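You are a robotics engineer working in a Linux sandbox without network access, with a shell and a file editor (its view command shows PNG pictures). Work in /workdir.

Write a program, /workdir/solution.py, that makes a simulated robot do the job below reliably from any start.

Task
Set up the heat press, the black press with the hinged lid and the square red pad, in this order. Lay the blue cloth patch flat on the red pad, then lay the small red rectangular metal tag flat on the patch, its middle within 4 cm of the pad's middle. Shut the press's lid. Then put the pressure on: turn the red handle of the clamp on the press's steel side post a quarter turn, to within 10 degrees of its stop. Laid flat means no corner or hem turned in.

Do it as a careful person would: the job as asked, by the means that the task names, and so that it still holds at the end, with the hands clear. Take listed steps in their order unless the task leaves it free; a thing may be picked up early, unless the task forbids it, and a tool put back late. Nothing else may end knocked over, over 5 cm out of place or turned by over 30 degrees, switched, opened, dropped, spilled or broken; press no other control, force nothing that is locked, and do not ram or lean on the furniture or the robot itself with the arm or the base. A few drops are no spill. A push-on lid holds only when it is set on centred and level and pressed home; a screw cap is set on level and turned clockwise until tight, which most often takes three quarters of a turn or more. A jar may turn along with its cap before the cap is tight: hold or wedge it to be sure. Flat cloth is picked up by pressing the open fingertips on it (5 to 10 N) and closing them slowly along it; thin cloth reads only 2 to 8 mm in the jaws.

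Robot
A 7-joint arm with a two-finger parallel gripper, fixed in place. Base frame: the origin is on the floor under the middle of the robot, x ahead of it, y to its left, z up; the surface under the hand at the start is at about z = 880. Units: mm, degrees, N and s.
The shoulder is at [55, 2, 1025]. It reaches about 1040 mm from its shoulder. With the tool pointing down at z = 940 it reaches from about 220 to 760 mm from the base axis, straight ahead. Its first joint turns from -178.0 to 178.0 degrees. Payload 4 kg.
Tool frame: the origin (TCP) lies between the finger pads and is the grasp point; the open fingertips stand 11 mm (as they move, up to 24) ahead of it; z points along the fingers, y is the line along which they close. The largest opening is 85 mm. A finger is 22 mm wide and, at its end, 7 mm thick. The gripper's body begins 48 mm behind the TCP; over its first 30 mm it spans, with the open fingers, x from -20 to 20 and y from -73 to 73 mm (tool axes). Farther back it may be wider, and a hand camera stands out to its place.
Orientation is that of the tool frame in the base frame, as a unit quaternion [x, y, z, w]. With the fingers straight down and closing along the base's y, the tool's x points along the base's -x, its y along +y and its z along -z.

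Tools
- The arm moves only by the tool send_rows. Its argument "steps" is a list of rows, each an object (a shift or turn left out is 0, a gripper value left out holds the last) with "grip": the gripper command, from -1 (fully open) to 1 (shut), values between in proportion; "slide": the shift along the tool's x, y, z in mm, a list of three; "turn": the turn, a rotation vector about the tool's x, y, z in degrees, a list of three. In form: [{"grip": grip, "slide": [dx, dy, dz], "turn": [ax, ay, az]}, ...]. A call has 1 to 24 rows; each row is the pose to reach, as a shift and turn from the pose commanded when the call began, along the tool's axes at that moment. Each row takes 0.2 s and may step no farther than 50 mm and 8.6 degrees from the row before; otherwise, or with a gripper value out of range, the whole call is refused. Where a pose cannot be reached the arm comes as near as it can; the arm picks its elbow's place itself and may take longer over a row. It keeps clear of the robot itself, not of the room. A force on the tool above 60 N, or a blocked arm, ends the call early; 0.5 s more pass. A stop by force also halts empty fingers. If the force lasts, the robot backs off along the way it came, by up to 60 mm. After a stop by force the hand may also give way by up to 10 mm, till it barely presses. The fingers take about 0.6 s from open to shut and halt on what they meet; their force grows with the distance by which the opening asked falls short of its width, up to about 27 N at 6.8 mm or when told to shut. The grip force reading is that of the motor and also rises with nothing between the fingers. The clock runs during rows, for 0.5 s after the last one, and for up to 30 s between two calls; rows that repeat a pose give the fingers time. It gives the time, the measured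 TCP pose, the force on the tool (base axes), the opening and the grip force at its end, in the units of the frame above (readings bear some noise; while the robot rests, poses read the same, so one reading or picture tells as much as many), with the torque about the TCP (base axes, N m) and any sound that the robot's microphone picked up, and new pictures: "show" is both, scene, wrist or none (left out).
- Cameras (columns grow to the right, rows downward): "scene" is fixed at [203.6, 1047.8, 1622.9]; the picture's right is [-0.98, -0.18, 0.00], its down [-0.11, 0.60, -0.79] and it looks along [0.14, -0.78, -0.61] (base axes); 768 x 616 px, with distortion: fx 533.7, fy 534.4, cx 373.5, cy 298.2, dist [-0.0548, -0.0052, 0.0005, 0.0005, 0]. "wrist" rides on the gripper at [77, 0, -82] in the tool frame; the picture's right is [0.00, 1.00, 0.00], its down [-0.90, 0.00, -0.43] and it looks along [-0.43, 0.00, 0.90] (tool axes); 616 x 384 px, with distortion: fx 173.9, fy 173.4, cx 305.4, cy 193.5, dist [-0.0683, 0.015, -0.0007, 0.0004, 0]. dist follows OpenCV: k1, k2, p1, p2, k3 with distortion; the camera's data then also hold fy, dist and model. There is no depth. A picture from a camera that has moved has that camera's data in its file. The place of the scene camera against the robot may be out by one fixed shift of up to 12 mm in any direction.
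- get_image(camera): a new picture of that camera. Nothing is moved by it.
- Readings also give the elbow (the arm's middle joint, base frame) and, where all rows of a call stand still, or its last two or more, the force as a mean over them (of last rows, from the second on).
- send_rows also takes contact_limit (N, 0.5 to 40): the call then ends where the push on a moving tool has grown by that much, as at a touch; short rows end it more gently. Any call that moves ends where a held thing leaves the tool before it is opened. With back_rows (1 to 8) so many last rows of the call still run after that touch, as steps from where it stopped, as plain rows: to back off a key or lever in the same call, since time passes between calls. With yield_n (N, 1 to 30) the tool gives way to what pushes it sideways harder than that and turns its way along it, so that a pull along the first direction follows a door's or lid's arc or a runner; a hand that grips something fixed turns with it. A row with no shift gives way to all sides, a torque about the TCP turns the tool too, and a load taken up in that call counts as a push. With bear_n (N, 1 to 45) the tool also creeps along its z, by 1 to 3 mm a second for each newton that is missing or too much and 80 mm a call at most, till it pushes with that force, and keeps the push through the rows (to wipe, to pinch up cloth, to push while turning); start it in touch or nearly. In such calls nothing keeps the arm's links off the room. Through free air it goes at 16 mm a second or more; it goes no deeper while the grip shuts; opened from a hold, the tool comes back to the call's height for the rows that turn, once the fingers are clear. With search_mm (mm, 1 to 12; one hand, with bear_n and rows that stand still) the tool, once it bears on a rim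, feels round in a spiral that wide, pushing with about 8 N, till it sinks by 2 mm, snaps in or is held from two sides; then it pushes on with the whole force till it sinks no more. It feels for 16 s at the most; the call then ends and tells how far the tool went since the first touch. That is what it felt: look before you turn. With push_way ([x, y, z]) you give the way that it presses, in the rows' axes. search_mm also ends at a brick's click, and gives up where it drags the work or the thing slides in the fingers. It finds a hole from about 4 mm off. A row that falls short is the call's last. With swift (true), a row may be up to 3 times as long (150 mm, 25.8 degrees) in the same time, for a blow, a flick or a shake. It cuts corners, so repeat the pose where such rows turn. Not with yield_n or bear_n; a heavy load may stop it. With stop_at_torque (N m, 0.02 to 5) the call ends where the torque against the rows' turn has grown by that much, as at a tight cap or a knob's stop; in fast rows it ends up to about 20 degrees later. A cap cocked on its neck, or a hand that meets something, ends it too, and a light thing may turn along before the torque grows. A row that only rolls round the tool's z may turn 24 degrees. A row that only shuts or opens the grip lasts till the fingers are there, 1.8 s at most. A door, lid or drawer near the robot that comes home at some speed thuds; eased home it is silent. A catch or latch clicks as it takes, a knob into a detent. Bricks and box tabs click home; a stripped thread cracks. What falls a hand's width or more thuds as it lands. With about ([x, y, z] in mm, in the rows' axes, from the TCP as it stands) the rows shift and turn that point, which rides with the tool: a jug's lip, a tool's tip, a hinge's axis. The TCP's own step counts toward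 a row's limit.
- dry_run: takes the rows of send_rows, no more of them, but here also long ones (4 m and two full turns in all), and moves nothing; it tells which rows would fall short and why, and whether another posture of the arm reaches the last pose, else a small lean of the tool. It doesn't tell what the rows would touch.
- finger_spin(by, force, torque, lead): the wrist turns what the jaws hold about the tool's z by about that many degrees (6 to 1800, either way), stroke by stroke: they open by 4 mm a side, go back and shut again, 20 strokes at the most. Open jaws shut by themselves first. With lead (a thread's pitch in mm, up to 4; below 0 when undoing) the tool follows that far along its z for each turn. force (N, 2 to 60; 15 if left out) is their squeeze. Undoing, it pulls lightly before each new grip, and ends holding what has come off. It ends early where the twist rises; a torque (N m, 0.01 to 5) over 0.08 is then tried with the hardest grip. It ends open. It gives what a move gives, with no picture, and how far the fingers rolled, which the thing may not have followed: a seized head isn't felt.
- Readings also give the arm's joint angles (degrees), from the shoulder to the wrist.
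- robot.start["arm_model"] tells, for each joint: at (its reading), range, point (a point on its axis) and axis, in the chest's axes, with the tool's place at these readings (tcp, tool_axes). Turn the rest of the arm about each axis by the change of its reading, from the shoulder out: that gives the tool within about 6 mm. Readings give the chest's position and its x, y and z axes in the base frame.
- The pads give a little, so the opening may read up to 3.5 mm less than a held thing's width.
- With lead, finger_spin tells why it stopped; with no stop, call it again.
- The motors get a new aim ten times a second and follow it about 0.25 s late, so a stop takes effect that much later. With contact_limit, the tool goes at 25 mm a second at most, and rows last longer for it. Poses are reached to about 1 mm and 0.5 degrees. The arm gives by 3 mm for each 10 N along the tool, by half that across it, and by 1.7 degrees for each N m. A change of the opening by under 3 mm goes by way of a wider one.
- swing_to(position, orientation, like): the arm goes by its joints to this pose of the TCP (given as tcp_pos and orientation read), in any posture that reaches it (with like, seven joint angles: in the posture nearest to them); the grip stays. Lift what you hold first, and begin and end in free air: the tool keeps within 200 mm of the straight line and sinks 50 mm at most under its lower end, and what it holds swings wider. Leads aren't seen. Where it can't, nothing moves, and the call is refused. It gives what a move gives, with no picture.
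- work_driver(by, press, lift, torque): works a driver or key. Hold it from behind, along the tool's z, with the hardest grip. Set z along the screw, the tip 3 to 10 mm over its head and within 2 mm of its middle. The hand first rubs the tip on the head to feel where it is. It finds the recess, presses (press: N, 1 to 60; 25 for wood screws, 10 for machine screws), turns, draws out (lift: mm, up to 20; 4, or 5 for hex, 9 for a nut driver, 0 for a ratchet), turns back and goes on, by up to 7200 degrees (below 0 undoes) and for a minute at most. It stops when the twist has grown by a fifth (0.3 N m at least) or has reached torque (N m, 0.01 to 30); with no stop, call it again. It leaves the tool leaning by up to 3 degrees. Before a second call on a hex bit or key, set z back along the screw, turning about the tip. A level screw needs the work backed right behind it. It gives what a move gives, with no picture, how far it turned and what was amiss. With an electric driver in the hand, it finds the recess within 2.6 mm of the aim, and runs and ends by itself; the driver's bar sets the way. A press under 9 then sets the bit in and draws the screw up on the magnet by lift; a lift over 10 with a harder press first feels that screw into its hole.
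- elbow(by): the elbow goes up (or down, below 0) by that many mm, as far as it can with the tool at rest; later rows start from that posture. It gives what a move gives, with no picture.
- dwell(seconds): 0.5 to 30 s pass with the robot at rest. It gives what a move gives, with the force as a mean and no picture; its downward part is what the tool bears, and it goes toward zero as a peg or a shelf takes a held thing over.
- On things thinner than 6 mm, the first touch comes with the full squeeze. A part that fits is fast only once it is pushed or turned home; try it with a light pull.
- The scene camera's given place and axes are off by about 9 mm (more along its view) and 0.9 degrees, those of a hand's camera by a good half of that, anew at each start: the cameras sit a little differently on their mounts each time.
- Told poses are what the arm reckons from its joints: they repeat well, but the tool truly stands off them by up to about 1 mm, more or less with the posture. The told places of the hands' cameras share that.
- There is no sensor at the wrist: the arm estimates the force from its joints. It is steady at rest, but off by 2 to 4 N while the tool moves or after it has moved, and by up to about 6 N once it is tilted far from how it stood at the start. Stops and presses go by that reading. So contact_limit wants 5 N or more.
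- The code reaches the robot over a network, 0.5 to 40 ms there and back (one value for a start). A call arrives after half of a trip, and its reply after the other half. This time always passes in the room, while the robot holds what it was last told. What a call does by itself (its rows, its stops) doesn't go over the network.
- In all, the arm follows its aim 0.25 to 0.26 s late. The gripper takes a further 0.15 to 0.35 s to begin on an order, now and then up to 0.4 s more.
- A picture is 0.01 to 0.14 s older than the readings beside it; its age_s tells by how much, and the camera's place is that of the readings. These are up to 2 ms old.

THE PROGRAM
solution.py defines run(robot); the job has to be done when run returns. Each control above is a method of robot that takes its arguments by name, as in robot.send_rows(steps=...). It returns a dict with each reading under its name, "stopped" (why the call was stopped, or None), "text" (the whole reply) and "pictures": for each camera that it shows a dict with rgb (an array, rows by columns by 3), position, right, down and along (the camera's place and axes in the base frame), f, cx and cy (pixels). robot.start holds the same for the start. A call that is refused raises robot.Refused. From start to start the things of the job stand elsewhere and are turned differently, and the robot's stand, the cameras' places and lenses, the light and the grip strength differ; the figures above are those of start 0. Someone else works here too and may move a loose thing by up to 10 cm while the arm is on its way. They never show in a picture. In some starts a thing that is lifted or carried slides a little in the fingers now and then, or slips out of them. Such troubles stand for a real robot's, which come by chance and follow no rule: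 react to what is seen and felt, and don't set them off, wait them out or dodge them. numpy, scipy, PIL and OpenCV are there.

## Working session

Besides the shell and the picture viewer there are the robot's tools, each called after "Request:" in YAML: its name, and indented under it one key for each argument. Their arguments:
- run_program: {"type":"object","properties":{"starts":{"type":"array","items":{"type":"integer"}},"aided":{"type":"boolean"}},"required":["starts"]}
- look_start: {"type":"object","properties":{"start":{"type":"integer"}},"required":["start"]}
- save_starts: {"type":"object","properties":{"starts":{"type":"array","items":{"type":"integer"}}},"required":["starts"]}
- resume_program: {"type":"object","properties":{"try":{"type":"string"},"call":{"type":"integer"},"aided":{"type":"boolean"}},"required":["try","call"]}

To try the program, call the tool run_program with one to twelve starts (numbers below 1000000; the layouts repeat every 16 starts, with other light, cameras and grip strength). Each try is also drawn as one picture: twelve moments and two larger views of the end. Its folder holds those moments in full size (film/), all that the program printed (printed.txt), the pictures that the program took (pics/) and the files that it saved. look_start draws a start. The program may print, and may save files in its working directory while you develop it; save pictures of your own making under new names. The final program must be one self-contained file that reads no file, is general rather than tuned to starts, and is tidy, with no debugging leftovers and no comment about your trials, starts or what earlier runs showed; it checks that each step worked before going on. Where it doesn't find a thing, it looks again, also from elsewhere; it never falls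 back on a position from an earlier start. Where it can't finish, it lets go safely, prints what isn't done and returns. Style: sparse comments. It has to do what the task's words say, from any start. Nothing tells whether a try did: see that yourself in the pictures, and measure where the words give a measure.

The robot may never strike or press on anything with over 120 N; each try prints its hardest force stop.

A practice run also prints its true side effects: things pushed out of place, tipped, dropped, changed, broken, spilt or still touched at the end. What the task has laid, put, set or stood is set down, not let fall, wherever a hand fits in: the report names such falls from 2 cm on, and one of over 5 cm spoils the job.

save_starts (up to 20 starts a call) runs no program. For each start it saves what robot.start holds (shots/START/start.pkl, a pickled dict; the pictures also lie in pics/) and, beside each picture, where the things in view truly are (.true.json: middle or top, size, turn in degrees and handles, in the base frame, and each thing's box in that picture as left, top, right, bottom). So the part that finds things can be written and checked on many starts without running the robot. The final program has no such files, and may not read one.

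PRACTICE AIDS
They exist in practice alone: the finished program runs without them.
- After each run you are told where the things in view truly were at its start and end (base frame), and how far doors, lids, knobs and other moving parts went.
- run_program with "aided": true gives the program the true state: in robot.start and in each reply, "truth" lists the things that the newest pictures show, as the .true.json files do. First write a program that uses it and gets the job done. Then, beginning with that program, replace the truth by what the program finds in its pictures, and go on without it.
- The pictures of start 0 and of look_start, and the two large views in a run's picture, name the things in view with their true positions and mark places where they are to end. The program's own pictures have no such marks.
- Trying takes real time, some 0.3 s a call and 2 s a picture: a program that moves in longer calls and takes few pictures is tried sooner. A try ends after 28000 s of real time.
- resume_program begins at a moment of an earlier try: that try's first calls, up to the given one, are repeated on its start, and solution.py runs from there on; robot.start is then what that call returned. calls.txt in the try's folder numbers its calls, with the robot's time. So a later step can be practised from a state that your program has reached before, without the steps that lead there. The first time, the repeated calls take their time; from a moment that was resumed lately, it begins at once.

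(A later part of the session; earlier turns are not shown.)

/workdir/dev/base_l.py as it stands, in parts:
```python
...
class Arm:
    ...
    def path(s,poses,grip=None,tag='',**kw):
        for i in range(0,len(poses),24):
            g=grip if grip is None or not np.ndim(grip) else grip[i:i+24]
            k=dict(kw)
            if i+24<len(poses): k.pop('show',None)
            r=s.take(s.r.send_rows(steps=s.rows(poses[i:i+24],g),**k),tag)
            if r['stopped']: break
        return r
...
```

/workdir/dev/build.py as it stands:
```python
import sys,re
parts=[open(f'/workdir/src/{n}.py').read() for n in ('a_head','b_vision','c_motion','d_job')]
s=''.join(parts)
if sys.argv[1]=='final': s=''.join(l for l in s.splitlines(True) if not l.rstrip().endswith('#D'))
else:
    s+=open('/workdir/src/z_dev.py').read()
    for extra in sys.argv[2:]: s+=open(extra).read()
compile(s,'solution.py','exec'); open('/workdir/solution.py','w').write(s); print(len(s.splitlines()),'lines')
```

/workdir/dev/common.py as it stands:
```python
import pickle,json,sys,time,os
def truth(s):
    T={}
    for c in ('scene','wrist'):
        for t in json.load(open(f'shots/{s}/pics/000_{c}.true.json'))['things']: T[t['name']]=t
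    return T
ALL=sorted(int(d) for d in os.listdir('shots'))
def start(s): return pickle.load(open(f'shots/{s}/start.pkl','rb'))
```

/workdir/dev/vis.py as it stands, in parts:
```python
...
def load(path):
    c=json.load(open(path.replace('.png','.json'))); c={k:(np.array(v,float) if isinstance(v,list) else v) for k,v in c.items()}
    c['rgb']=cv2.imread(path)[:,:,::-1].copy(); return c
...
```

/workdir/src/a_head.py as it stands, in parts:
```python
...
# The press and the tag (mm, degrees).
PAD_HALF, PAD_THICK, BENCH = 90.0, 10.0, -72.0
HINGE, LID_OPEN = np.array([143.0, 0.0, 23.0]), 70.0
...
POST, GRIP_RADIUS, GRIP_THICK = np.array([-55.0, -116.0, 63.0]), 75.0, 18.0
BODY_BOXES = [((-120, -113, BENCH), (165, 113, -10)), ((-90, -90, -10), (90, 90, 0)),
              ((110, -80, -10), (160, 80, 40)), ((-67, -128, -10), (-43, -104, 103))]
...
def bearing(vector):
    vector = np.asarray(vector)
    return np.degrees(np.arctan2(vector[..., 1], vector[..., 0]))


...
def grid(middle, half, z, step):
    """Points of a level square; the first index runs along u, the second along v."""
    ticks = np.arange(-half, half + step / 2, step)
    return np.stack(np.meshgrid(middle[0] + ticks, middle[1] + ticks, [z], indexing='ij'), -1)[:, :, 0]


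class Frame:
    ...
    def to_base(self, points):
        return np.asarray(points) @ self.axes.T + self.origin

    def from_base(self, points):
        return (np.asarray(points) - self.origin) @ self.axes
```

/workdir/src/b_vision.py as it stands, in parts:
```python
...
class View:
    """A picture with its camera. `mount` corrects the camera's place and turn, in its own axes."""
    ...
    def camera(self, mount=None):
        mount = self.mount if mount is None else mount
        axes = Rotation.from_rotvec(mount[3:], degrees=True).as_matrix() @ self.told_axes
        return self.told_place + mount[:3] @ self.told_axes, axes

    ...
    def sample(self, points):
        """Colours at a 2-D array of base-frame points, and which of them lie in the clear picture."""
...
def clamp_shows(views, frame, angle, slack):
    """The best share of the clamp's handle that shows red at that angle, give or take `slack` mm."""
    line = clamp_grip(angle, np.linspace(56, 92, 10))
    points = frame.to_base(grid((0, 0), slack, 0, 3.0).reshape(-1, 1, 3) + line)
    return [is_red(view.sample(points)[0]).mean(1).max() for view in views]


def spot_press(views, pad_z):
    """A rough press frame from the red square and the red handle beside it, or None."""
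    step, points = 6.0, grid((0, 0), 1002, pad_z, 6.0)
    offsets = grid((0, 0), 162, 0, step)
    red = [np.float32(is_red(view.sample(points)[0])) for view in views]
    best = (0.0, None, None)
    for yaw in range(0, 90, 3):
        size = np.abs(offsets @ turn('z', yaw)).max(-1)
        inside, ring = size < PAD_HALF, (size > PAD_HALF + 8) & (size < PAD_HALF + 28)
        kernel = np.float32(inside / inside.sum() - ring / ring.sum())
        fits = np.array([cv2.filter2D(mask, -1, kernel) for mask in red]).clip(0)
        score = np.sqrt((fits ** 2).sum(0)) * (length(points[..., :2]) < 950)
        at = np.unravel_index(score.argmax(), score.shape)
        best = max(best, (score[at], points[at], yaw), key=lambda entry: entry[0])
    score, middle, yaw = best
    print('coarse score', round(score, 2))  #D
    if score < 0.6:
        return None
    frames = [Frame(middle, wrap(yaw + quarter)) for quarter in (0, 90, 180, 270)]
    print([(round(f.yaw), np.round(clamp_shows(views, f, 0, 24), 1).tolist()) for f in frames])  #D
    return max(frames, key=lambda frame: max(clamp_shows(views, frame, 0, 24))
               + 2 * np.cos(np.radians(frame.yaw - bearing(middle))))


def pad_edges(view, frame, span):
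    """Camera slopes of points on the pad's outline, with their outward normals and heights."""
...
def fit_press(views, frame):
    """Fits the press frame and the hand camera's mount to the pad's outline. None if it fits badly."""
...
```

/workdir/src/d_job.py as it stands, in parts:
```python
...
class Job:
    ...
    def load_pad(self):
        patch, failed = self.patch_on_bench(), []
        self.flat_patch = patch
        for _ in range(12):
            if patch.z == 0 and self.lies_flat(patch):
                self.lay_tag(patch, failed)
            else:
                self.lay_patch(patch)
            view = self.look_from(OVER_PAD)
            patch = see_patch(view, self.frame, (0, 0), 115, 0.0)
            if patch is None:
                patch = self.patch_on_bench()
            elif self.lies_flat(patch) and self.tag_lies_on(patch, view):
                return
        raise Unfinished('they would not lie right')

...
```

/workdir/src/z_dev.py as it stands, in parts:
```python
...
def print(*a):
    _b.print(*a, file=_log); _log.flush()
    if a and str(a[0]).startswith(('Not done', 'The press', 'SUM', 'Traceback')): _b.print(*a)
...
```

View /workdir/pics/a.png

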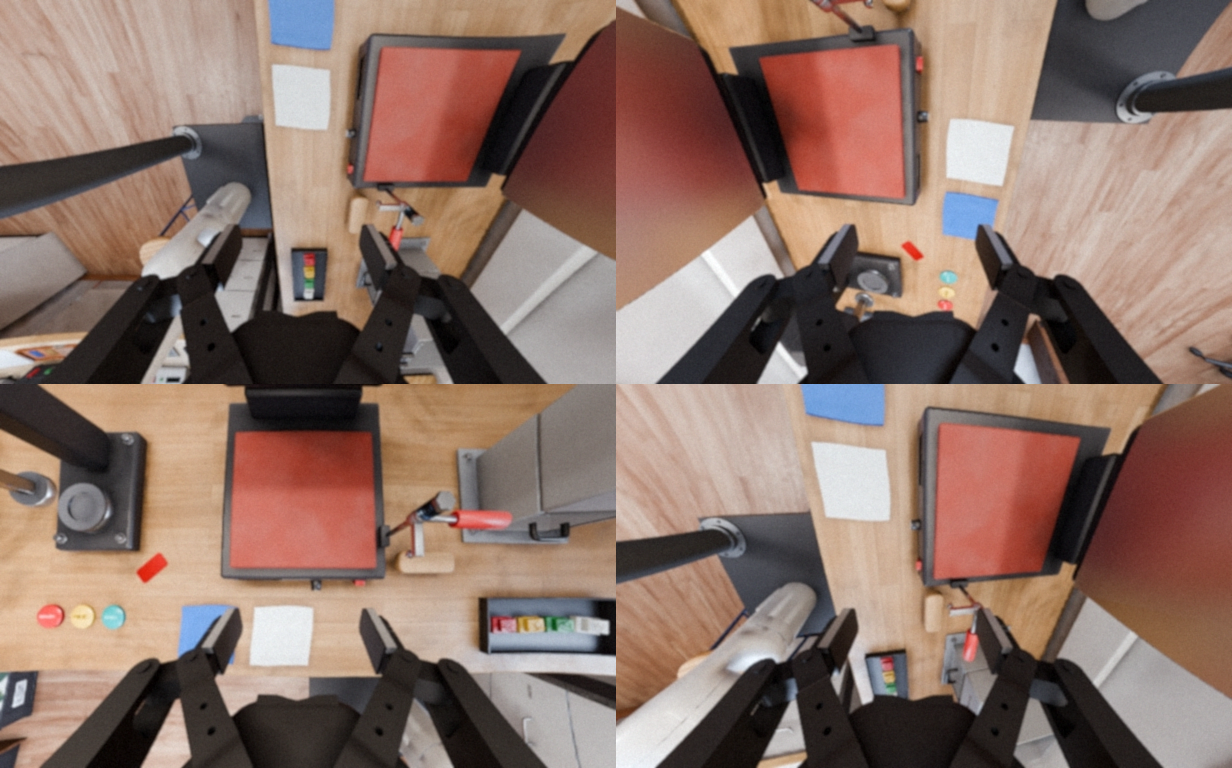

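```bash
cd /workdir; cat > dev/t4.py <<'E'
exec(open('dev/common.py').read()+open('src/a_head.py').read()+''.join(l for l in open('src/b_vision.py') if '#D' not in l))
import glob
np.set_printoptions(precision=2,suppress=True,linewidth=170)
sys.path.insert(0,'dev'); from vis import load
for run,o in (('011_start2',(485,230,952)),('011_start5',(485,80,952))):
    f=Frame(o,0)
    files=sorted(glob.glob(f'runs/{run}/pics/*wrist.png'))[1:13 if '2' in run[-1] else 5]
    views=[View(load(p),True) for p in files]
    PAD_HALF=97; PAD_THICK=0
    E=[pad_edges(v,f,18) for v in views]
    def mis(x,show=False):
        out=[]
        for v,e in zip(views,E):
            pl,ax=v.camera(x[:6]); eye=f.from_base(pl)
            rays=np.column_stack([e[:,:2],np.ones(len(e))])@ax
            side=(np.round(bearing(e[:,2:4])/90)%4).astype(int)
            z=np.where(e[:,2:4]@eye[:2]>97,-x[10],0)
            hits=eye+rays*((z-eye[2])/rays[:,2])[:,None]
            r=(hits[:,:2]*e[:,2:4]).sum(1)-x[6:10][side]; out.append(r)
            if show: print(eye.round(),[round(float(np.median(r[side==k])),1) for k in range(4) if (side==k).any()])
        return np.concatenate(out+[x[:3]/40,x[3:6]/4])
    x=least_squares(mis,np.r_[np.zeros(6),[97]*4,8],loss='soft_l1').x; print(run,x); mis(x,True)
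E
python3 dev/t4.py
```

```text
011_start2 [  3.39   2.64  -6.51  -0.21  -0.15  -0.14  96.65  99.68 103.36  99.45   7.23]
[-209.   14.  288.] [0.1, 0.7, 0.1]
[-171.  -25.  235.] [0.2, 0.1, -0.0, -0.3]
[-126.   -5.  229.] [0.0, -0.3, -0.2, -0.3]
[-165.   20.  236.] [-0.5, 0.1, 0.2, -0.2]
[-164.   20.  236.] [-0.0, 0.1, -0.3, -0.3]
[-191.  -50.  236.] [0.4, -0.1, -0.0, 1.0]
[-145.  -30.  228.] [-0.3, -0.6, 0.5, 0.3]
[-185.   -5.  237.] [0.3, 0.0, -0.0, -0.1]
[-185.   -5.  237.] [0.2, -0.0, 0.0, 0.1]
[-190.    1.  236.] [0.0, 0.1, -0.0, -0.1]
[-145.   20.  229.] [0.1, 0.1, 0.1, -0.0]
[-184.   45.  237.] [0.1, 0.2, 0.1, 0.2]
011_start5 [  3.61  -0.15   6.58   0.02   0.05  -0.06  99.77  99.14 100.19 100.36   9.09]
[-195.   29.  276.] [-0.0, 0.5, 0.0, 0.2]
[-157.  -22.  224.] [0.2, -0.1, -0.1, -0.0]
[-110.   -6.  216.] [-0.1, -0.1, 0.0, -0.0]
[-150.   17.  224.] [-0.1, -0.2, -0.3, -0.4]
```

```bash
cd /workdir; sed -i 's/PAD_HALF, PAD_THICK, BENCH = 90.0, 10.0, -72.0/PAD_HALF, PAD_THICK, BENCH = 100.0, 8.0, -72.0/; s/((-90, -90, -10), (90, 90, 0))/((-100, -100, -10), (100, 100, 0))/' src/a_head.py; sed -i 's/offsets = grid((0, 0), 162, 0, step)/offsets = grid((0, 0), 180, 0, step)/' src/b_vision.py
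cat > dev/t4.py <<'E'
exec(open('dev/common.py').read()+open('src/a_head.py').read()+''.join(l for l in open('src/b_vision.py') if '#D' not in l))
import glob
np.set_printoptions(precision=2,suppress=True,linewidth=170)
sys.path.insert(0,'dev'); from vis import load
for PAD_HALF,PAD_THICK in ((100,8),(100,10),(99.5,9)):
  print(PAD_HALF,PAD_THICK)
  for run,o,k in (('011_start2',(485,230,952),2),('011_start2',(485,230,952),6),('011_start2',(485,230,952),10),('011_start5',(485,80,952),2)):
    files=sorted(glob.glob(f'runs/{run}/pics/*wrist.png'))[k:k+3]
    views=[View(load(p),True) for p in files]
    f=fit_press(views,Frame(np.array(o)+(12,-15,.5),3))
    print(run,f.origin-o,round(f.yaw,2),views[0].mount,clamp_shows(views,f,0,6))
E
python3 dev/t4.py; python3 dev/t1.py
```

```text
100 8
011_start2 [-2.7   0.05 -0.86] -0.13 [ 3.35  1.27 -7.06  0.04 -0.14 -0.25] [np.float64(0.0), np.float64(1.0), np.float64(1.0)]
011_start2 [-2.26 -0.47 -2.43] -0.27 [ 3.34  1.26 -4.78 -0.09 -0.12 -0.35] [np.float64(0.0), np.float64(1.0), np.float64(0.2)]
011_start2 [-2.94  0.05 -0.17] -0.08 [ 3.41  2.02 -7.27 -0.07 -0.14 -0.19] [np.float64(0.0), np.float64(1.0), np.float64(1.0)]
011_start5 [-0.02 -0.79 -0.2 ] -0.15 [ 3.46 -0.7   6.13  0.15  0.05 -0.18] [np.float64(0.0), np.float64(1.0), np.float64(1.0)]
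100 10
011_start2 [-2.2  -0.   -1.51] -0.13 [ 3.55  1.15 -6.66  0.03 -0.11 -0.26] [np.float64(0.0), np.float64(1.0), np.float64(1.0)]
011_start2 [-1.59 -0.43 -3.17] -0.24 [ 3.25  0.97 -4.43 -0.08 -0.14 -0.35] [np.float64(0.0), np.float64(1.0), np.float64(0.2)]
011_start2 [-2.39 -0.07 -0.78] -0.12 [ 3.58  2.04 -6.82 -0.11 -0.12 -0.22] [np.float64(0.0), np.float64(1.0), np.float64(1.0)]
011_start5 [ 0.38 -0.73 -0.87] -0.15 [ 3.41 -0.78  6.72  0.12  0.05 -0.18] [np.float64(0.0), np.float64(1.0), np.float64(1.0)]
99.5 9
011_start2 [-3.23 -0.01 -0.1 ] -0.14 [ 3.4   1.46 -6.74  0.01 -0.13 -0.26] [np.float64(0.0), np.float64(1.0), np.float64(1.0)]
011_start2 [-2.76 -0.6  -1.73] -0.28 [ 3.29  1.21 -4.55 -0.09 -0.13 -0.35] [np.float64(0.0), np.float64(1.0), np.float64(0.2)]
011_start2 [-3.45  0.11  0.51] -0.1 [ 3.35  2.24 -6.79 -0.13 -0.15 -0.21] [np.float64(0.0), np.float64(1.0), np.float64(1.0)]
011_start5 [-0.53 -0.8   0.5 ] -0.13 [ 3.48 -0.62  6.49  0.13  0.06 -0.18] [np.float64(0.0), np.float64(1.0), np.float64(1.0)]
[(0, (-11, -8, 0)), (1, (-15, -26, 0)), (2, (-11, -8, 0)), (3, (-1, -8, 0)), (4, (5, 4, 0)), (5, (1, 4, 0)), (6, (11, -2, 0)), (7, (7, -2, 0)), (8, (-1, -8, 0)), (9, (1, -2, 0)), (10, (-7, -8, 0)), (11, (-9, 2, 0)), (12, (-5, 4, 0)), (13, (-13, -26, 0)), (14, (-7, -10, 0)), (15, (-21, 4, 0)), (100, (23, -2, 0)), (101, (1, 4, 0)), (102, (-19, -8, 0)), (103, (-11, -2, 0)), (104, (-13, -2, 0)), (105, (-17, 4, 0)), (106, (-19, -8, 0)), (107, (-3, 2, 0)), (108, (-17, 16, 0)), (109, (-7, 4, 0)), (110, (-13, -4, 0)), (111, (3, 28, 0)), (112, (1, -2, 0)), (113, (3, 16, 0)), (114, (-17, -14, 0)), (115, (-7, 4, 0)), (116, (-19, 4, 0)), (117, (7, 4, 0)), (118, (-1, -2, 0)), (119, (13, -8, 0)), (120, (11, -2, 0)), (121, (-11, -2, 0)), (122, (-7, -8, 0)), (123, (-9, -16, 0)),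 (124, (-5, 4, 0)), (125, (-1, -2, 0)), (126, (-13, 2, 0)), (127, (-3, -20, 0)), (128, (-11, 4, 0)), (129, (-9, 34, 0)), (130, (-5, -8, 0)), (131, (17, 10, 0)), (132, (-1, -2, 0)), (133, (-5, 28, 0)), (134, (-31, 28, 0)), (135, (7, -2, 0)), (136, (-7, -8, 0)), (137, (7, -8, 0)), (138, (11, 10, 0)), (139, (3, 26, 0))]
```

```bash
cd /workdir; sed -i 's/view, (0, 0), 115, 0.0/XX/; s/see_patch(view, self.frame, (0, 0), 115, 0.0)/see_patch(view, self.frame, (0, 0), 120, 0.0)/' src/d_job.py; python3 dev/build.py dev
```

```text
903 lines
```

Request:
run_program:
  starts: [2,5,6]
  aided: true

```text
start 2: the program ran to its end; ended at 145 s after 86 calls; force stops 0; side effects: none; picture: runs/012_start2/film.png
truly, at the start (base frame, mm): blue cloth patch middle [274.0, 397.0, 883.0], its own corners [[224.0, 451.0, 883.0], [224.0, 352.0, 886.0], [322.0, 344.0, 884.0], [322.0, 443.0, 885.0]], 100% lying open; heat press pad top [485.0, 230.0, 952.0], turned -90.0 degrees; red aluminium tag middle [391.0, 508.0, 881.0], turned 129.0 degrees; heat press lid middle [580.0, 230.0, 1102.0], turned to 70.0 degrees (shut 0.0, open 70.0); heat press clamp lever middle [426.0, 69.0, 1014.0], turned to 0.0 degrees (shut 0.0, open 90.0); heat press clamp sleeve middle [430.0, 114.0, 1024.0], slid to -0.0 (shut 0.0, open 10.0); scrap granulator lid middle [524.0, -160.0, 1106.0], turned to -0.0 degrees (shut 0.0, open 100.0); swarf brush middle [400.0, 30.0, 897.0], turned -90.0 degrees; scrap granulator front roller middle [517.0, -160.0, 1033.0], turned to -0.0 degrees (shut 0.0, open 360.0); scrap granulator rear roller middle [542.0, -160.0, 1033.0], turned to -0.0 degrees (shut 0.0, open 360.0); heat press power switch middle [367.0, 145.0, 915.0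], turned to -0.0 degrees (shut 0.0, open 24.0); red failed print middle [290.0, -125.0, 893.0], turned -88.0 degrees; heat press heat dial middle [362.0, 210.0, 917.0], turned to 0.0 degrees (shut 0.0, open 240.0); scrap granulator flake box middle [521.0, -160.0, 915.0], slid to 0.0 (shut 0.0, open 100.0); yellow failed print middle [290.0, -175.0, 893.0], turned -87.0 degrees; failed prints tray middle [290.0, -200.0, 889.0], turned -90.0 degrees
truly, at the end (base frame, mm): blue cloth patch middle [474.0, 230.0, 956.0], its own corners [[434.0, 292.0, 956.0], [417.0, 195.0, 959.0], [512.0, 170.0, 955.0], [529.0, 267.0, 957.0]], 100% lying open; heat press pad top [485.0, 230.0, 952.0], turned -90.0 degrees; red aluminium tag middle [458.0, 284.0, 953.0], turned 177.0 degrees; heat press lid middle [580.0, 230.0, 1102.0], turned to 69.9 degrees (shut 0.0, open 70.0); heat press clamp lever middle [426.0, 69.0, 1014.0], turned to 0.0 degrees (shut 0.0, open 90.0); red failed print middle [290.0, -125.0, 893.0], turned -88.0 degrees; yellow failed print middle [290.0, -175.0, 893.0], turned -87.0 degrees; failed prints tray middle [290.0, -200.0, 889.0], turned -90.0 degrees; green failed print middle [290.0, -225.0, 893.0], turned -91.0 degrees; scrap granulator lid middle [524.0, -160.0, 1106.0], turned to -0.0 degrees (shut 0.0, open 100.0); scrap granulator front roller middle [517.0, -160.0, 1033.0], turned to -0.0 degrees (shut 0.0, open 360.0); white failed print middle [290.0, -275.0, 893.0], turned -96.0 degrees; scrap granulator rear roller middle [542.0, -160.0, 1033.0], turned to -0.0 degrees (shut 0.0, open 360.0); swarf brush middle [400.0, 30.0, 897.0], turned -90.0 degrees; heat press clamp sleeve middle [430.0, 114.0, 1024.0], slid to -0.0 (shut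 0.0, open 10.0); scrap granulator flake box middle [521.0, -160.0, 915.0], slid to 0.0 (shut 0.0, open 100.0)
truly, parts that move: heat press lid turns from 0 (shut) to 70 (open) degrees: 70 at the start, 69.9 to 70 on the way, 69.9 at the end; heat press clamp lever turns from 0 (shut) to 90 (open) degrees: 0 at the start, 0 to 0 on the way, 0 at the end; heat press clamp sleeve slides from 0 (shut) to 10 (open) mm: -0 at the start, -0 to -0 on the way, -0 at the end; scrap granulator lid turns from 0 (shut) to 100 (open) degrees: -0 at the start, -0 to -0 on the way, -0 at the end; scrap granulator front roller turns from 0 (shut) to 360 (open) degrees: -0 at the start, -0 to -0 on the way, -0 at the end; scrap granulator rear roller turns from 0 (shut) to 360 (open) degrees: -0 at the start, -0 to -0 on the way, -0 at the end; heat press power switch turns from 0 (shut) to 24 (open) degrees: -0 at the start, -0 to -0 on the way, -0 at the end; heat press heat dial turns from 0 (shut) to 240 (open) degrees: 0 at the start, 0 to 0 on the way, 0 at the end
SUM frame err [-2.4 -0.  -1.2] -0.2 mount [ 3.3  1.  -7.   0.1 -0.1 -0.3]
SUM tag err [-3.1 -1.1 -1.2] -0.1
SUM tag err [-3.   0.3 -1.2] 0.0
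Not done: lay the patch and the tag; shut the lid; turn the clamp (the red tag was not found).
SUM end C[-11,0,4]1.0 T[-27,54,1]y177t0 L69.9 K0.0 cpu 7

start 5: the program ran to its end; ended at 125 s after 60 calls; force stops 0; side effects: none; picture: runs/012_start5/film.png
truly, at the start (base frame, mm): blue cloth patch middle [274.0, 247.0, 883.0], its own corners [[224.0, 301.0, 883.0], [224.0, 202.0, 886.0], [322.0, 194.0, 884.0], [322.0, 293.0, 885.0]], 100% lying open; heat press pad top [485.0, 80.0, 952.0], turned -90.0 degrees; red aluminium tag middle [257.0, 341.0, 881.0], turned 91.0 degrees; heat press lid middle [580.0, 80.0, 1102.0], turned to 70.0 degrees (shut 0.0, open 70.0); heat press clamp lever middle [426.0, -81.0, 1014.0], turned to 0.0 degrees (shut 0.0, open 90.0); heat press clamp sleeve middle [430.0, -36.0, 1024.0], slid to -0.0 (shut 0.0, open 10.0); scrap granulator lid middle [524.0, -310.0, 1106.0], turned to -0.0 degrees (shut 0.0, open 100.0); scrap granulator front roller middle [517.0, -310.0, 1033.0], turned to -0.0 degrees (shut 0.0, open 360.0); scrap granulator rear roller middle [542.0, -310.0, 1033.0], turned to -0.0 degrees (shut 0.0, open 360.0); swarf brush middle [400.0, -120.0, 897.0], turned -90.0 degrees; heat press power switch middle [367.0, -5.0, 915.0], turned to -0.0 degrees (shut 0.0, open 24.0); scrap granulator flake box middle [521.0, -310.0, 915.0], slid to 0.0 (shut 0.0, open 100.0); heat press middle [510.0, 77.0, 967.0], turned -90.0 degrees; heat press heat dial middle [362.0, 60.0, 917.0], turned to 0.0 degrees (shut 0.0, open 240.0); fifteen millimetre spanner middle [753.0, -100.0, 1306.0], turned -90.0 degrees; sixteen millimetre spanner middle [753.0, -200.0, 1300.0], turned -90.0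 degrees
truly, at the end (base frame, mm): heat press pad top [485.0, 80.0, 952.0], turned -90.0 degrees; heat press lid middle [492.0, 80.0, 976.0], turned to 0.8 degrees (shut 0.0, open 70.0); heat press clamp lever middle [385.0, -32.0, 1020.0], turned to 90.0 degrees (shut 0.0, open 90.0); heat press power switch middle [367.0, -5.0, 915.0], turned to -0.0 degrees (shut 0.0, open 24.0); heat press heat dial middle [362.0, 60.0, 917.0], turned to 0.0 degrees (shut 0.0, open 240.0); swarf brush middle [400.0, -120.0, 897.0], turned -90.0 degrees; heat press middle [510.0, 77.0, 967.0], turned -90.0 degrees; white cloth patch middle [274.0, 117.0, 883.0], its own corners [[224.0, 171.0, 884.0], [224.0, 72.0, 883.0], [322.0, 64.0, 883.0], [323.0, 163.0, 883.0]], 100% lying open; scrap granulator lid middle [524.0, -310.0, 1106.0], turned to -0.0 degrees (shut 0.0, open 100.0); scrap granulator front roller middle [517.0, -310.0, 1033.0], turned to -0.0 degrees (shut 0.0, open 360.0); red failed print middle [290.0, -275.0, 893.0], turned -88.0 degrees; scrap granulator rear roller middle [542.0, -310.0, 1033.0], turned to -0.0 degrees (shut 0.0, open 360.0); yellow failed print middle [290.0, -325.0, 893.0], turned -87.0 degrees; scrap granulator flake box middle [521.0, -310.0, 915.0], slid to 0.0 (shut 0.0, open 100.0); failed prints tray middle [290.0, -350.0, 889.0], turned -90.0 degrees; green failed print middle [290.0, -375.0, 893.0], turned -91.0 degrees
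truly, parts that move: heat press lid turns from 0 (shut) to 70 (open) degrees: 70 at the start, 0.8 to 70 on the way, 0.8 at the end; heat press clamp lever turns from 0 (shut) to 90 (open) degrees: 0 at the start, 0 to 90 on the way, 90 at the end; heat press clamp sleeve slides from 0 (shut) to 10 (open) mm: -0 at the start, -0 to 5.6 on the way, 5.6 at the end; scrap granulator lid turns from 0 (shut) to 100 (open) degrees: -0 at the start, -0 to -0 on the way, -0 at the end; scrap granulator front roller turns from 0 (shut) to 360 (open) degrees: -0 at the start, -0 to -0 on the way, -0 at the end; scrap granulator rear roller turns from 0 (shut) to 360 (open) degrees: -0 at the start, -0 to -0 on the way, -0 at the end; heat press power switch turns from 0 (shut) to 24 (open) degrees: -0 at the start, -0 to -0 on the way, -0 at the end; scrap granulator flake box slides from 0 (shut) to 100 (open) mm: 0 at the start, 0 to 0 on the way, 0 at the end
SUM frame err [ 0.1 -0.7 -0.5] -0.1 mount [ 3.2 -0.8  6.4  0.2  0.  -0.1]
SUM tag err [-0.2  1.5 -0.5] -1.1
The press is set up.
SUM end C[-12,-2,1]1.0 T[-8,-4,3]y136t1 L0.8 K90.0 cpu 4

start 6: the program ran to its end; ended at 157 s after 74 calls; force stops 0; side effects: none; picture: runs/012_start6/film.png
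truly, at the start (base frame, mm): blue cloth patch middle [324.0, 397.0, 883.0], its own corners [[274.0, 451.0, 883.0], [274.0, 352.0, 886.0], [372.0, 344.0, 884.0], [372.0, 443.0, 885.0]], 100% lying open; heat press pad top [535.0, 230.0, 952.0], turned -90.0 degrees; red aluminium tag middle [551.0, 490.0, 881.0], turned -87.0 degrees; heat press lid middle [630.0, 230.0, 1102.0], turned to 70.0 degrees (shut 0.0, open 70.0); heat press clamp lever middle [476.0, 69.0, 1014.0], turned to 0.0 degrees (shut 0.0, open 90.0); heat press clamp sleeve middle [480.0, 114.0, 1024.0], slid to -0.0 (shut 0.0, open 10.0); scrap granulator lid middle [574.0, -160.0, 1106.0], turned to -0.0 degrees (shut 0.0, open 100.0); swarf brush middle [450.0, 30.0, 897.0], turned -90.0 degrees; scrap granulator front roller middle [567.0, -160.0, 1033.0], turned to -0.0 degrees (shut 0.0, open 360.0); red failed print middle [340.0, -125.0, 893.0], turned -88.0 degrees; heat press power switch middle [417.0, 145.0, 915.0], turned to -0.0 degrees (shut 0.0, open 24.0); scrap granulator rear roller middle [592.0, -160.0, 1033.0], turned to -0.0 degrees (shut 0.0, open 360.0); yellow failed print middle [340.0, -175.0, 893.0], turned -87.0 degrees; failed prints tray middle [340.0, -200.0, 889.0], turned -90.0 degrees; green failed print middle [340.0, -225.0, 893.0], turned -91.0 degrees; heat press heat dial middle [412.0, 210.0, 917.0], turned to 0.0 degrees (shut 0.0, open 240.0)
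truly, at the end (base frame, mm): heat press pad top [535.0, 230.0, 952.0], turned -90.0 degrees; heat press lid middle [542.0, 230.0, 976.0], turned to 0.9 degrees (shut 0.0, open 70.0); heat press clamp lever middle [435.0, 118.0, 1020.0], turned to 89.9 degrees (shut 0.0, open 90.0); heat press power switch middle [417.0, 145.0, 915.0], turned to -0.0 degrees (shut 0.0, open 24.0); heat press heat dial middle [412.0, 210.0, 917.0], turned to 0.0 degrees (shut 0.0, open 240.0); swarf brush middle [450.0, 30.0, 897.0], turned -90.0 degrees; heat press middle [560.0, 227.0, 967.0], turned -90.0 degrees; white cloth patch middle [324.0, 267.0, 883.0], its own corners [[274.0, 321.0, 884.0], [274.0, 222.0, 883.0], [372.0, 214.0, 883.0], [373.0, 313.0, 883.0]], 100% lying open; scrap granulator lid middle [574.0, -160.0, 1106.0], turned to -0.0 degrees (shut 0.0, open 100.0); red failed print middle [340.0, -125.0, 893.0], turned -88.0 degrees; yellow failed print middle [340.0, -175.0, 893.0], turned -87.0 degrees; scrap granulator flake box middle [571.0, -160.0, 915.0], slid to 0.0 (shut 0.0, open 100.0); failed prints tray middle [340.0, -200.0, 889.0], turned -90.0 degrees; green failed print middle [340.0, -225.0, 893.0], turned -91.0 degrees; heat press plug middle [808.0, 180.0, 980.0], turned -90.0 degrees; heat press cord middle [762.0, 199.0, 900.0]
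truly, parts that move: heat press lid turns from 0 (shut) to 70 (open) degrees: 70 at the start, 0.9 to 70 on the way, 0.9 at the end; heat press clamp lever turns from 0 (shut) to 90 (open) degrees: 0 at the start, 0 to 89.9 on the way, 89.9 at the end; heat press clamp sleeve slides from 0 (shut) to 10 (open) mm: -0 at the start, -0 to 5.7 on the way, 5.7 at the end; scrap granulator lid turns from 0 (shut) to 100 (open) degrees: -0 at the start, -0 to -0 on the way, -0 at the end; scrap granulator front roller turns from 0 (shut) to 360 (open) degrees: -0 at the start, -0 to -0 on the way, -0 at the end; heat press power switch turns from 0 (shut) to 24 (open) degrees: -0 at the start, -0 to -0 on the way, -0 at the end; scrap granulator rear roller turns from 0 (shut) to 360 (open) degrees: -0 at the start, -0 to -0 on the way, -0 at the end; heat press heat dial turns from 0 (shut) to 240 (open) degrees: 0 at the start, 0 to 0 on the way, 0 at the end
SUM frame err [-1.8  0.6 -0.6] 0.34 mount [-0.3  4.3  2.7 -0.1  0.1 -0.3]
SUM tag err [-0.1 -1.5 -0.6] 0.2
SUM tag err [-3.   0.3 -0.6] 0.6
The press is set up.
SUM end C[-12,-4,1]1.0 T[-1,-4,2]y-90t1 L0.9 K89.9 cpu 5
```

```bash
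cd /workdir; sed -n '/SUM frame/,$p' runs/012_start2/log.txt | grep -v '^  red' | sed 's/q=\[[^]]*\]//; s/  */ /g' | cut -c1-230 | head -90
```

```text
SUM frame err [-2.4 -0. -1.2] -0.2 mount [ 3.3 1. -7. 0.1 -0.1 -0.3]
travel [-207. 103. 38. 90. 0. 0.] 6 gap [86, 100, 98, 84, 71, 61]
[11] send_6 t=29 p=[276 333 987] F=[ 1 -1 -1] o=85.3 
 off [-0. -0.5 -1.5 -0.1 0.3 -0.6]
[12] pic wrist 
travel [-241. 167. 30. 87. 0. 0.] 3 gap [68, 82, 96]
[13] send_3 t=30 p=[242 398 981] F=[ 0 -1 0] o=29.9 
 off [-0.5 -0.3 0.7 0.2 -0.3 0.3]
[14] pic wrist 
[15] send_3 t=32 p=[243 398 913] F=[ 1 0 -1] o=29.9 
[16] send_10 {'contact_limit': 6} t=34 p=[243 399 907] F=[ 1 -1 1] o=29.9 stopped in row 7: the force on the tool changed by C[-212,167,-69]1.0 T[-94,278,-71]y129t0 L70.0 K0.0
 touch [0.4 0.5 1.3 0.2 0.1 0.1]
[17] send_14 {'bear_n': 7} t=38 p=[243 399 907] F=[ 0 -2 6] o=6.5 C[-219,167,-67]0.86 T[-94,278,-71]y129t0 L70.0 K0.0
[18] send_7 t=40 p=[268 398 994] F=[ 1 -1 -2] o=6.1 C[-217,165,-4]0.22 T[-94,278,-71]y129t0 L70.0 K0.0
travel [-32. 0. 122. 90. 25. 0.] 14 gap [54, 73, 93, 113, 91, 72, 59, 50, 43, 43, 44, 45, 46, 47]
[19] send_14 t=44 p=[ 450 229 1072] F=[ 0 0 -1] o=4.3 C[-23,-5,78]0.24 T[-94,278,-71]y129t0 L70.0 K0.0
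 off [-0.2 -1. -0.1 -0. -0.2 -0.3]
[20] send_3 t=45 p=[ 490 231 1036] F=[ 0 0 -2] o=4.3 C[23,-3,44]0.34 T[-94,278,-71]y129t0 L70.0 K0.0
[21] send_12 t=48 p=[458 230 995] F=[1 0 0] o=4.3 C[-6,-3,11]0.78 T[-94,278,-71]y129t0 L70.0 K0.0
[22] send_3 t=50 p=[458 230 994] F=[ 0 -2 -1] o=70.6 C[-13,-3,3]1.0 T[-94,278,-71]y129t0 L70.0 K0.0
[23] send_3 t=51 p=[ 455 229 1040] F=[ 0 -1 -1] o=70.6 
travel [-50. -52. 80. 90. 15. 0.] 2 gap [50, 31]
[24] send_2 t=52 p=[ 432 178 1030] F=[ 1 -1 -1] o=70.6 
 off [-0.8 0.4 -0.5 -0.1 -0. -0.2]
[25] pic wrist 
 patch [-11. -3.3] 10371.75 [134.7 145.9] ref 10296.124229431152 [133.8 144.8]
 patch [-11. -3.3] 10371.75 [134.7 145.9] ref 10296.124229431152 [133.8 144.8]
[26] pic scene 
travel [-99. 184. 78. 90. 0. 0.] 7 gap [59, 66, 68, 70, 75, 64, 38]
[27] send_7 t=54 p=[ 385 414 1028] F=[ 1 -1 0] o=70.6 
 off [ 0.6 -0.3 -1.1 -0.1 -0.1 -0.2]
[28] pic wrist 
 grasps [(np.float64(3.9), 219, -19, 74.0, np.float64(0.6)), (np.float64(4.3), 219, -19, 68.0, np.float64(0.6)), (np.float64(4.9), 219, -24, 74.0, np.float64(0.3)), (np.float64(5.2), 219, -14, 74.0, np.float64(1.8)), (np.float64(5
travel [-115. 261. 30. 219. 15. 12.] 20 gap [45, 49, 53, 61, 60, 56, 50, 48, 46, 46, 50, 50, 51, 55, 58, 63, 63, 63, 59, 55]
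[29] send_20 t=59 p=[369 492 981] F=[ 0 -1 -2] o=74.5 
 off [ 0.4 0.2 -0.1 0.2 -0.2 0.4]
[30] pic wrist 
SUM tag err [-3.1 -1.1 -1.2] -0.1
[31] send_6 t=61 p=[389 508 909] F=[ 0 1 -2] o=74.5 C[-13,-3,3]1.0 T[-161,269,-71]y126t0 L70.0 K0.0
[32] send_11 {'contact_limit': 5.0} t=63 p=[390 508 897] F=[1 0 1] o=74.5 stopped in row 10: the force on the tool changed b 
 touch [ 0.6 0.3 -3.3 -0.2 0.3 0.1]
[33] send_3 t=65 p=[388 509 903] F=[-2 -1 6] o=49.7 
[34] send_2 t=66 p=[389 506 906] F=[ 1 -1 -1] o=47.9 stopped in row 2: the held thing left the tool; th 
[35] send_3 t=68 p=[389 506 905] F=[ 0 -1 -1] o=60.1 
[36] send_3 t=69 p=[377 498 948] F=[ 1 -1 -1] o=60.1 
travel [-50. -52. 80. 90. 15. 0.] 22 gap [46, 46, 46, 59, 69, 74, 80, 85, 79, 72, 69, 68, 68, 67, 67, 67, 67, 66, 66, 58, 43, 31]
[37] send_22 t=74 p=[ 432 178 1032] F=[ 0 0 -2] o=60.1 
 off [-0.2 -0.5 0.7 0.1 -0.3 -0.2]
[38] pic wrist 
 patch [-10.7 -3.6] 10433.75 [135.4 146. ] ref 10296.124229431152 [133.8 144.8]
 patch [-10.7 -3.6] 10433.75 [135.4 146. ] ref 10296.124229431152 [133.8 144.8]
[39] pic scene 
travel [-167. 225. 78. 90. 0. 0.] 9 gap [57, 68, 71, 77, 77, 83, 86, 74, 69]
[40] send_9 t=76 p=[ 317 457 1029] F=[ 1 0 -2] o=60.1 
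 off [ 0.8 1.3 -0. -0.2 0.2 -0.4]
[41] pic wrist 
 grasps [(np.float64(1.7), -54, 14, 44.0, np.float64(24.2)), (np.float64(1.7), -54, -14, 44.0, np.float64(3.2)), (np.float64(1.7), 126, 14, 44.0, np.float64(24.2)), (np.float64(1.7), 126, -14, 44.0, np.float64(1.2)), (np.float64(2
travel [-173. 284. 36. 126. 8. -11.] 7 gap [70, 76, 70, 64, 65, 63, 68]
[42] send_7 t=79 p=[310 514 987] F=[ 0 -1 -1] o=43.9 
 off [-0.3 -0.5 0.2 -0. 0.1 0.3]
[43] pic wrist 
SUM tag err [-3. 0.3 -1.2] 0.0
[44] send_6 t=81 p=[323 498 912] F=[ 1 0 -1] o=43.9 
[45] send_10 {'contact_limit': 5.0} t=83 p=[323 498 903] F=[ 1 -1 0] o=43.9 stopped in row 8: the force on the tool changed by 
 touch [ 0.4 0.8 -1.2 0.3 0.1 -0.1]
[46] send_1 t=84 p=[323 498 903] F=[ 1 -1 1] o=44.3 
[47] send_3 t=86 p=[322 498 905] F=[ 0 -2 4] o=29.5 C[-13,-3,3]1.0 T[-162,269,-71]y127t0 L70.0 K0.0
[48] send_2 t=87 p=[322 498 924] F=[ 1 -1 -2] o=29.5 C[-13,-3,3]1.0 T[-161,268,-52]y127t0 L70.0 K0.0
travel [ -9. -5. 59. 135. 10. -10.] 17 gap [42, 63, 64, 64, 61, 63, 67, 80, 65, 52, 40, 34, 34, 34, 34, 34, 34]
[49] send_17 t=91 p=[ 460 253 1012] F=[ 2 -4 -1] o=18.4 stopped in row 17: the held thing left the tool; t C[-13,-3,3]1.0 T[-40,31,6]y138t1 L70.0 K0.0
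[50] send_3 t=92 p=[ 456 256 1012] F=[ 1 -1 0] o=31.0 
[51] send_3 t=94 p=[ 450 264 1055] F=[ 0 -1 -2] o=31.0 
travel [-50. -52. 80. 90. 15. 0.] 8 gap [50, 57, 63, 65, 62, 54, 42, 31]
[52] send_8 t=96 p=[ 431 178 1030] F=[ 1 0 -2] o=30.2 
 off [-1.1 0.1 -1.2 -0.5 -0.2 0.1]
[53] pic wrist 
 patch [ -6. -10.] 8698.75 [131. 135.3] ref 10296.124229431152 [133.8 144.8]
 patch [ -6. -10.] 8698.75 [131. 135.3] ref 10296.124229431152 [133.8 144.8]
travel [-41. -7. 102. 85. 0. 0.] 3 gap [47, 41, 23]
[54] send_3 t=97 p=[ 442 223 1053] F=[ 0 -2 0] o=30.2 
 off [ 0.1 0.1 0.7 0.2 0.4 -0.4]
[55] pic wrist 
[56] send_3 t=98 p=[440 224 985] F=[ 1 -1 -1] o=31.0 
[57] send_10 {'contact_limit': 6} t=100 p=[442 224 979] F=[ 0 -2 1] o=31.0 stopped in row 7: the force on the tool changed by C[-13,-3,3]1.0 T[-41,32,6]y136t1 L70.0 K0.0
 touch [ 0.7 0.5 1.6 -0.2 -0.1 0.1]
[58] send_14 {'bear_n': 7} t=104 p=[442 224 979] F=[1 1 7] o=6.8 C[-20,-4,4]0.86 T[-43,36,9]y141t12 L70.0 K0.0
[59] send_7 t=106 p=[ 467 221 1064] F=[ 0 -1 -1] o=6.8 C[-16,-9,66]0.23 T[-27,54,1]y177t0 L69.9 K0.0
travel [-32. 0. 122. 90. 25. 0.] 5 gap [18, 35, 40, 43, 47]
[60] send_5 t=108 p=[ 450 230 1073] F=[ 1 0 -2] o=4.3 C[-22,2,78]0.3 T[-27,54,1]y177t0 L69.9 K0.0
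 off [-0.1 0.4 0.6 0. -0.5 0.2]
```

```bash
cd /workdir; sed -n '/SUM frame/,$p' runs/012_start6/log.txt | grep -v '^  red' | sed 's/q=\[[^]]*\]//; s/  */ /g' | cut -c1-200 | tail -n +28
```

```text
 off [-0.4 -0.2 -0.2 -0.1 -0.3 0.4]
[26] pic wrist 
 patch [-10.8 -4.6] 10457.5 [135.7 147. ] ref 10275.752300262568 [133.8 145.2]
 patch [-10.8 -4.6] 10457.5 [135.7 147. ] ref 10275.752300262568 [133.8 145.2]
[27] pic scene 
travel [ -5. 180. 78. 60. 0. 0.] 7 gap [58, 45, 28, 18, 29, 30, 28]
[28] send_7 t=53 p=[ 528 411 1029] F=[-1 0 0] o=70.4 
 off [ 0.5 0.5 -0.7 -0.2 -0.1 -0.6]
[29] pic wrist 
 grasps [(np.float64(8.0), -87, -14, 44.0, np.float64(3.5)), (np.float64(8.5), -87, -14, 38.0, np.float64(3.5)), (np.float64(10.2), -87, -14, 44.0, np.float64(3.0)), (np.float64(10.6), -87, -14, 38.0,
travel [ 20. 242. 36. -87. -1. 14.] 31 gap [22, 23, 29, 42, 44, 46, 50, 54, 59, 64, 69, 69, 73, 78, 76, 71, 67, 63, 59, 63, 60, 60, 61, 61, 67, 67, 56, 41, 34, 28, 20]
[30] send_24 t=59 p=[ 401 465 1029] F=[ 1 0 -1] o=44.4 
[31] send_7 t=61 p=[552 471 987] F=[-1 1 1] o=44.4 
 off [ 0.4 -1.2 -0.8 -0. -0.3 -0. ]
[32] pic wrist 
SUM tag err [-0.1 -1.5 -0.6] 0.2
[33] send_6 t=63 p=[551 491 913] F=[-2 1 1] o=44.4 C[-13,-4,3]1.0 T[-42,226,-71]y-80t0 L70.0 K0.0
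[34] send_10 {'contact_limit': 5.0} t=65 p=[551 490 903] F=[-1 0 3] o=44.4 stopped in row 7: the force on the tool changed by 
 touch [ 0.2 -0.1 -1.7 0.1 0.2 -0. ]
[35] send_1 t=66 p=[551 490 903] F=[-2 1 5] o=44.4 
[36] send_3 t=72 p=[550 491 905] F=[-3 -2 8] o=16.8 
[37] send_2 t=73 p=[551 491 924] F=[0 1 0] o=18.0 
[38] send_3 t=75 p=[551 491 924] F=[0 1 1] o=30.0 
[39] send_3 t=76 p=[552 480 968] F=[0 1 1] o=30.0 
travel [-50. -52. 80. 90. 15. 0.] 35 gap [22, 28, 36, 52, 65, 70, 78, 88, 93, 98, 95, 93, 90, 86, 83, 80, 78, 78, 78, 77, 77, 77, 77, 77, 78, 78, 78, 72, 66, 61, 54, 45, 42, 36, 31]
[40] send_24 t=82 p=[ 403 266 1030] F=[-2 0 0] o=30.0 
[41] send_11 t=84 p=[ 483 178 1031] F=[-1 0 -1] o=30.0 
 off [-0.6 -0.3 -0.1 -0.1 -0.3 -0.1]
[42] pic wrist 
 patch [-10.4 -4.6] 10544.375 [136.4 147.4] ref 10275.752300262568 [133.8 145.2]
 patch [-10.4 -4.6] 10544.375 [136.4 147.4] ref 10275.752300262568 [133.8 145.2]
[43] pic scene 
travel [-65. 146. 78. 60. 0. 0.] 6 gap [58, 59, 50, 45, 51, 59]
[44] send_6 t=87 p=[ 467 377 1030] F=[0 0 1] o=30.0 
 off [-0.4 0.5 0.3 0.1 0.3 -0.1]
[45] pic wrist 
 grasps [(np.float64(2.4), -80, -14, 44.0, np.float64(3.4)), (np.float64(2.8), -80, -14, 38.0, np.float64(3.4)), (np.float64(3.0), -80, -14, 44.0, np.float64(4.4)), (np.float64(3.4), -80, -14, 38.0, n
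travel [-66. 222. 30. 190. 19. 3.] 20 gap [56, 52, 47, 44, 44, 51, 59, 61, 62, 66, 71, 62, 56, 51, 46, 43, 40, 43, 42, 42]
[46] send_20 t=92 p=[466 453 982] F=[0 0 1] o=74.4 
 off [ 0.1 0.6 0.2 -0.2 -0.3 0.1]
[47] pic wrist 
SUM tag err [-3. 0.3 -0.6] 0.6
[48] send_6 t=94 p=[492 456 910] F=[-1 1 0] o=74.4 
[49] send_11 {'contact_limit': 5.0} t=96 p=[492 457 897] F=[-1 1 2] o=74.4 stopped in row 9: the force on the tool changed by 
 touch [ 0.3 0.2 -3.9 -0.1 -0. -0.3]
[50] send_3 t=103 p=[491 457 901] F=[0 0 5] o=59.6 C[-13,-4,3]1.0 T[-42,228,-71]y-80t0 L70.0 K0.0
[51] send_2 t=104 p=[491 457 920] F=[ 0 2 -1] o=59.6 C[-13,-4,3]1.0 T[-42,227,-53]y-80t0 L70.0 K0.0
travel [ -1. -5. 55. 180. 19. -0.] 22 gap [33, 46, 54, 68, 78, 90, 84, 70, 60, 49, 45, 45, 45, 45, 45, 45, 35, 33, 33, 33, 33, 33]
[52] send_22 t=108 p=[ 532 226 1006] F=[0 0 0] o=59.6 C[-13,-4,3]1.0 T[-1,-4,34]y-90t0 L70.0 K0.0
 off [ 0.3 0.2 -0.4 0. 0.3 -0.2]
[53] send_3 t=110 p=[531 226 985] F=[-1 1 0] o=59.6 C[-13,-4,3]1.0 T[-3,-4,13]y-90t0 L70.0 K0.0
[54] send_10 {'contact_limit': 5.0} t=112 p=[533 227 977] F=[0 0 2] o=59.6 stopped in row 9: the force on the tool changed by C[-12,-4,3]1.0 T[-1,-3,4]y-90t1 L70.0 K0.0
 touch [ 0.4 0.8 0.8 -0.2 0.5 0.3]
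[55] send_3 t=113 p=[532 226 976] F=[ 0 -1 0] o=72.0 C[-12,-4,3]1.0 T[-1,-4,6]y-90t0 L70.0 K0.0
[56] send_3 t=114 p=[ 517 226 1019] F=[1 0 0] o=72.0 
travel [-50. -52. 80. 90. 15. 0.] 17 gap [37, 28, 31, 33, 37, 41, 45, 50, 49, 48, 47, 47, 47, 48, 50, 45, 31]
[57] send_17 t=118 p=[ 484 178 1031] F=[0 1 1] o=72.0 
 off [ 0.6 -0.5 -0.1 0.1 0.3 -0. ]
[58] pic wrist 
 patch [-10.4 -5. ] 10530.5 [136.3 147.7] ref 10275.752300262568 [133.8 145.2]
travel [-10. 0. 354. 90. 45. 0.] 12 gap [49, 42, 32, 34, 31, 34, 39, 60, 58, 59, 60, 58]
[59] send_12 t=121 p=[ 524 231 1305] F=[ 0 -1 -2] o=42.0 
 off [ 0.9 0.1 0.2 0. -0.3 -0.1]
[60] send_8 {'contact_limit': 15} t=125 p=[ 579 232 1248] F=[ 0 -1 -2] o=42.0 
[61] send_2 t=127 p=[ 580 232 1249] F=[ 1 -1 2] o=15.6 C[-12,-4,3]1.0 T[-1,-4,6]y-90t0 L69.7 K0.0
[62] send_24 t=132 p=[ 410 230 1090] F=[4 2 2] o=15.6 C[-12,-4,3]1.0 T[-1,-4,6]y-90t0 L21.8 K0.0
[63] send_7 t=134 p=[ 390 230 1022] F=[7 4 3] o=15.6 C[-12,-4,3]1.0 T[-1,-4,6]y-90t0 L7.4 K0.0
[64] send_22 {'contact_limit': 9} t=138 p=[388 230 993] F=[2 1 4] o=15.6 stopped in row 17: the force on the tool changed b C[-12,-4,2]1.0 T[-1,-4,4]y-90t1 L1.4 K0.0
[65] send_3 t=139 p=[388 231 992] F=[-1 0 0] o=36.0 
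[66] send_3 t=140 p=[ 371 230 1034] F=[ 1 0 -1] o=36.0 
travel [ -55. -191. 139. 90. 0. 0.] 9 gap [51, 77, 75, 73, 49, 35, 34, 47, 48]
[67] send_9 t=143 p=[ 480 39 1091] F=[-1 1 1] o=45.2 
 off [ 0.8 -0.4 0.8 0.1 0.1 -0.2]
[68] send_8 {'contact_limit': 15} t=146 p=[ 479 40 1020] F=[ 0 -1 1] o=45.2 
[69] send_2 t=148 p=[ 479 40 1020] F=[ 1 -2 1] o=17.6 C[-12,-4,2]1.0 T[-1,-4,4]y-90t1 L1.4 K0.3
[70] send_23 t=153 p=[ 404 113 1023] F=[ 2 -2 7] o=17.6 C[-12,-4,1]1.0 T[-1,-4,2]y-90t1 L0.9 K89.8
[71] send_3 t=155 p=[ 404 113 1023] F=[-1 -2 0] o=45.6 C[-12,-4,1]1.0 T[-1,-4,2]y-90t1 L0.9 K89.9
[72] send_3 t=156 p=[ 404 114 1066] F=[-2 1 1] o=45.6 
[73] send_4 t=157 p=[ 404 115 1126] F=[-1 0 -1] o=45.6 
[74] pic wrist 
The press is set up.
SUM end C[-12,-4,1]1.0 T[-1,-4,2]y-90t1 L0.9 K89.9 cpu 5
```

```bash
cd /workdir; cat > dev/orth.py <<'E'
# orth.py run ox oy yaw  cu cv half z  scale cols files...
exec(open('dev/common.py').read()+open('src/a_head.py').read()+''.join(l for l in open('src/b_vision.py') if '#D' not in l))
sys.path.insert(0,'dev'); from vis import load
ox,oy,yaw,cu,cv,half,z,sc,cols=map(float,sys.argv[1:10]); ims=[]
for p in sys.argv[10:]:
    v=View(load(p),'wrist' in p); rgb,seen=v.sample(Frame((ox,oy,952),yaw).to_base(grid((cu,cv),half,z,1/sc))); im=rgb[::-1,::-1,::-1].astype(np.uint8).copy()
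    cv2.putText(im,p.split('/')[-1][:5],(3,14),0,.5,(0,255,0)); ims.append(im)
cols=int(cols); ims+=[0*ims[0]]*(-len(ims)%cols)
cv2.imwrite('pics/a.png',np.vstack([np.hstack(ims[i:i+cols]) for i in range(0,len(ims),cols)]))
E
ls runs/012_start2/pics | grep png | tr '\n' ' '; grep -n "pic " runs/012_start2/log.txt | cut -c1-30 | tr '\n' ' '
```

```text
000_scene.png 000_wrist.png 004_wrist.png 008_wrist.png 010_wrist.png 013_wrist.png 015_wrist.png 017_wrist.png 032_wrist.png 033_scene.png 035_wrist.png 038_wrist.png 048_wrist.png 049_scene.png 051_wrist.png 054_wrist.png 066_wrist.png 068_wrist.png 082_wrist.png 083_scene.png 085_wrist.png 086_scene.png 088_wrist.png 092_wrist.png 094_wrist.png 096_wrist.png 100_wrist.png 102_wrist.png 104_wrist.png 5:[3] pic wrist  12:[6] pic wrist  16:[8] pic wrist  20:[10] pic wrist  28:[12] pic wrist  32:[14] pic wrist  48:[25] pic wrist  53:[26] pic scene  60:[28] pic wrist  66:[30] pic wrist  79:[38] pic wrist  83:[39] pic scene  91:[41] pic wrist  97:[43] pic wrist  113:[53] pic wrist  119:[55] pic wrist  135:[66] pic wrist  139:[67] pic scene  146:[69] pic wrist  148:[70] pic scene  156:[72] pic wrist  161:[75] pic wrist  166:[77] pic wrist  173:[79] pic wrist  179:[82] pic wrist  184:[84] pic wrist  192:[86] pic wrist  
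```

```bash
cd /workdir; python3 dev/orth.py 485 230 0 0 0 125 3 1.5 4 runs/012_start2/pics/{032,066,068,082}_wrist.png runs/012_start2/pics/083_scene.png runs/012_start2/pics/085_wrist.png; cp pics/a.png pics/b.png; ls runs/012_start6/pics | grep png | tr '\n' ' '; ls runs/012_start5/pics | grep png | tr '\n' ' '
```

```text
000_scene.png 000_wrist.png 003_wrist.png 007_wrist.png 009_wrist.png 012_wrist.png 014_wrist.png 016_wrist.png 018_wrist.png 033_wrist.png 034_scene.png 036_wrist.png 040_wrist.png 053_wrist.png 054_scene.png 056_wrist.png 059_wrist.png 073_wrist.png 094_wrist.png 000_scene.png 000_wrist.png 004_wrist.png 008_wrist.png 010_wrist.png 013_wrist.png 015_wrist.png 017_wrist.png 019_wrist.png 034_wrist.png 035_scene.png 037_wrist.png 039_wrist.png 055_wrist.png 077_wrist.png 
```

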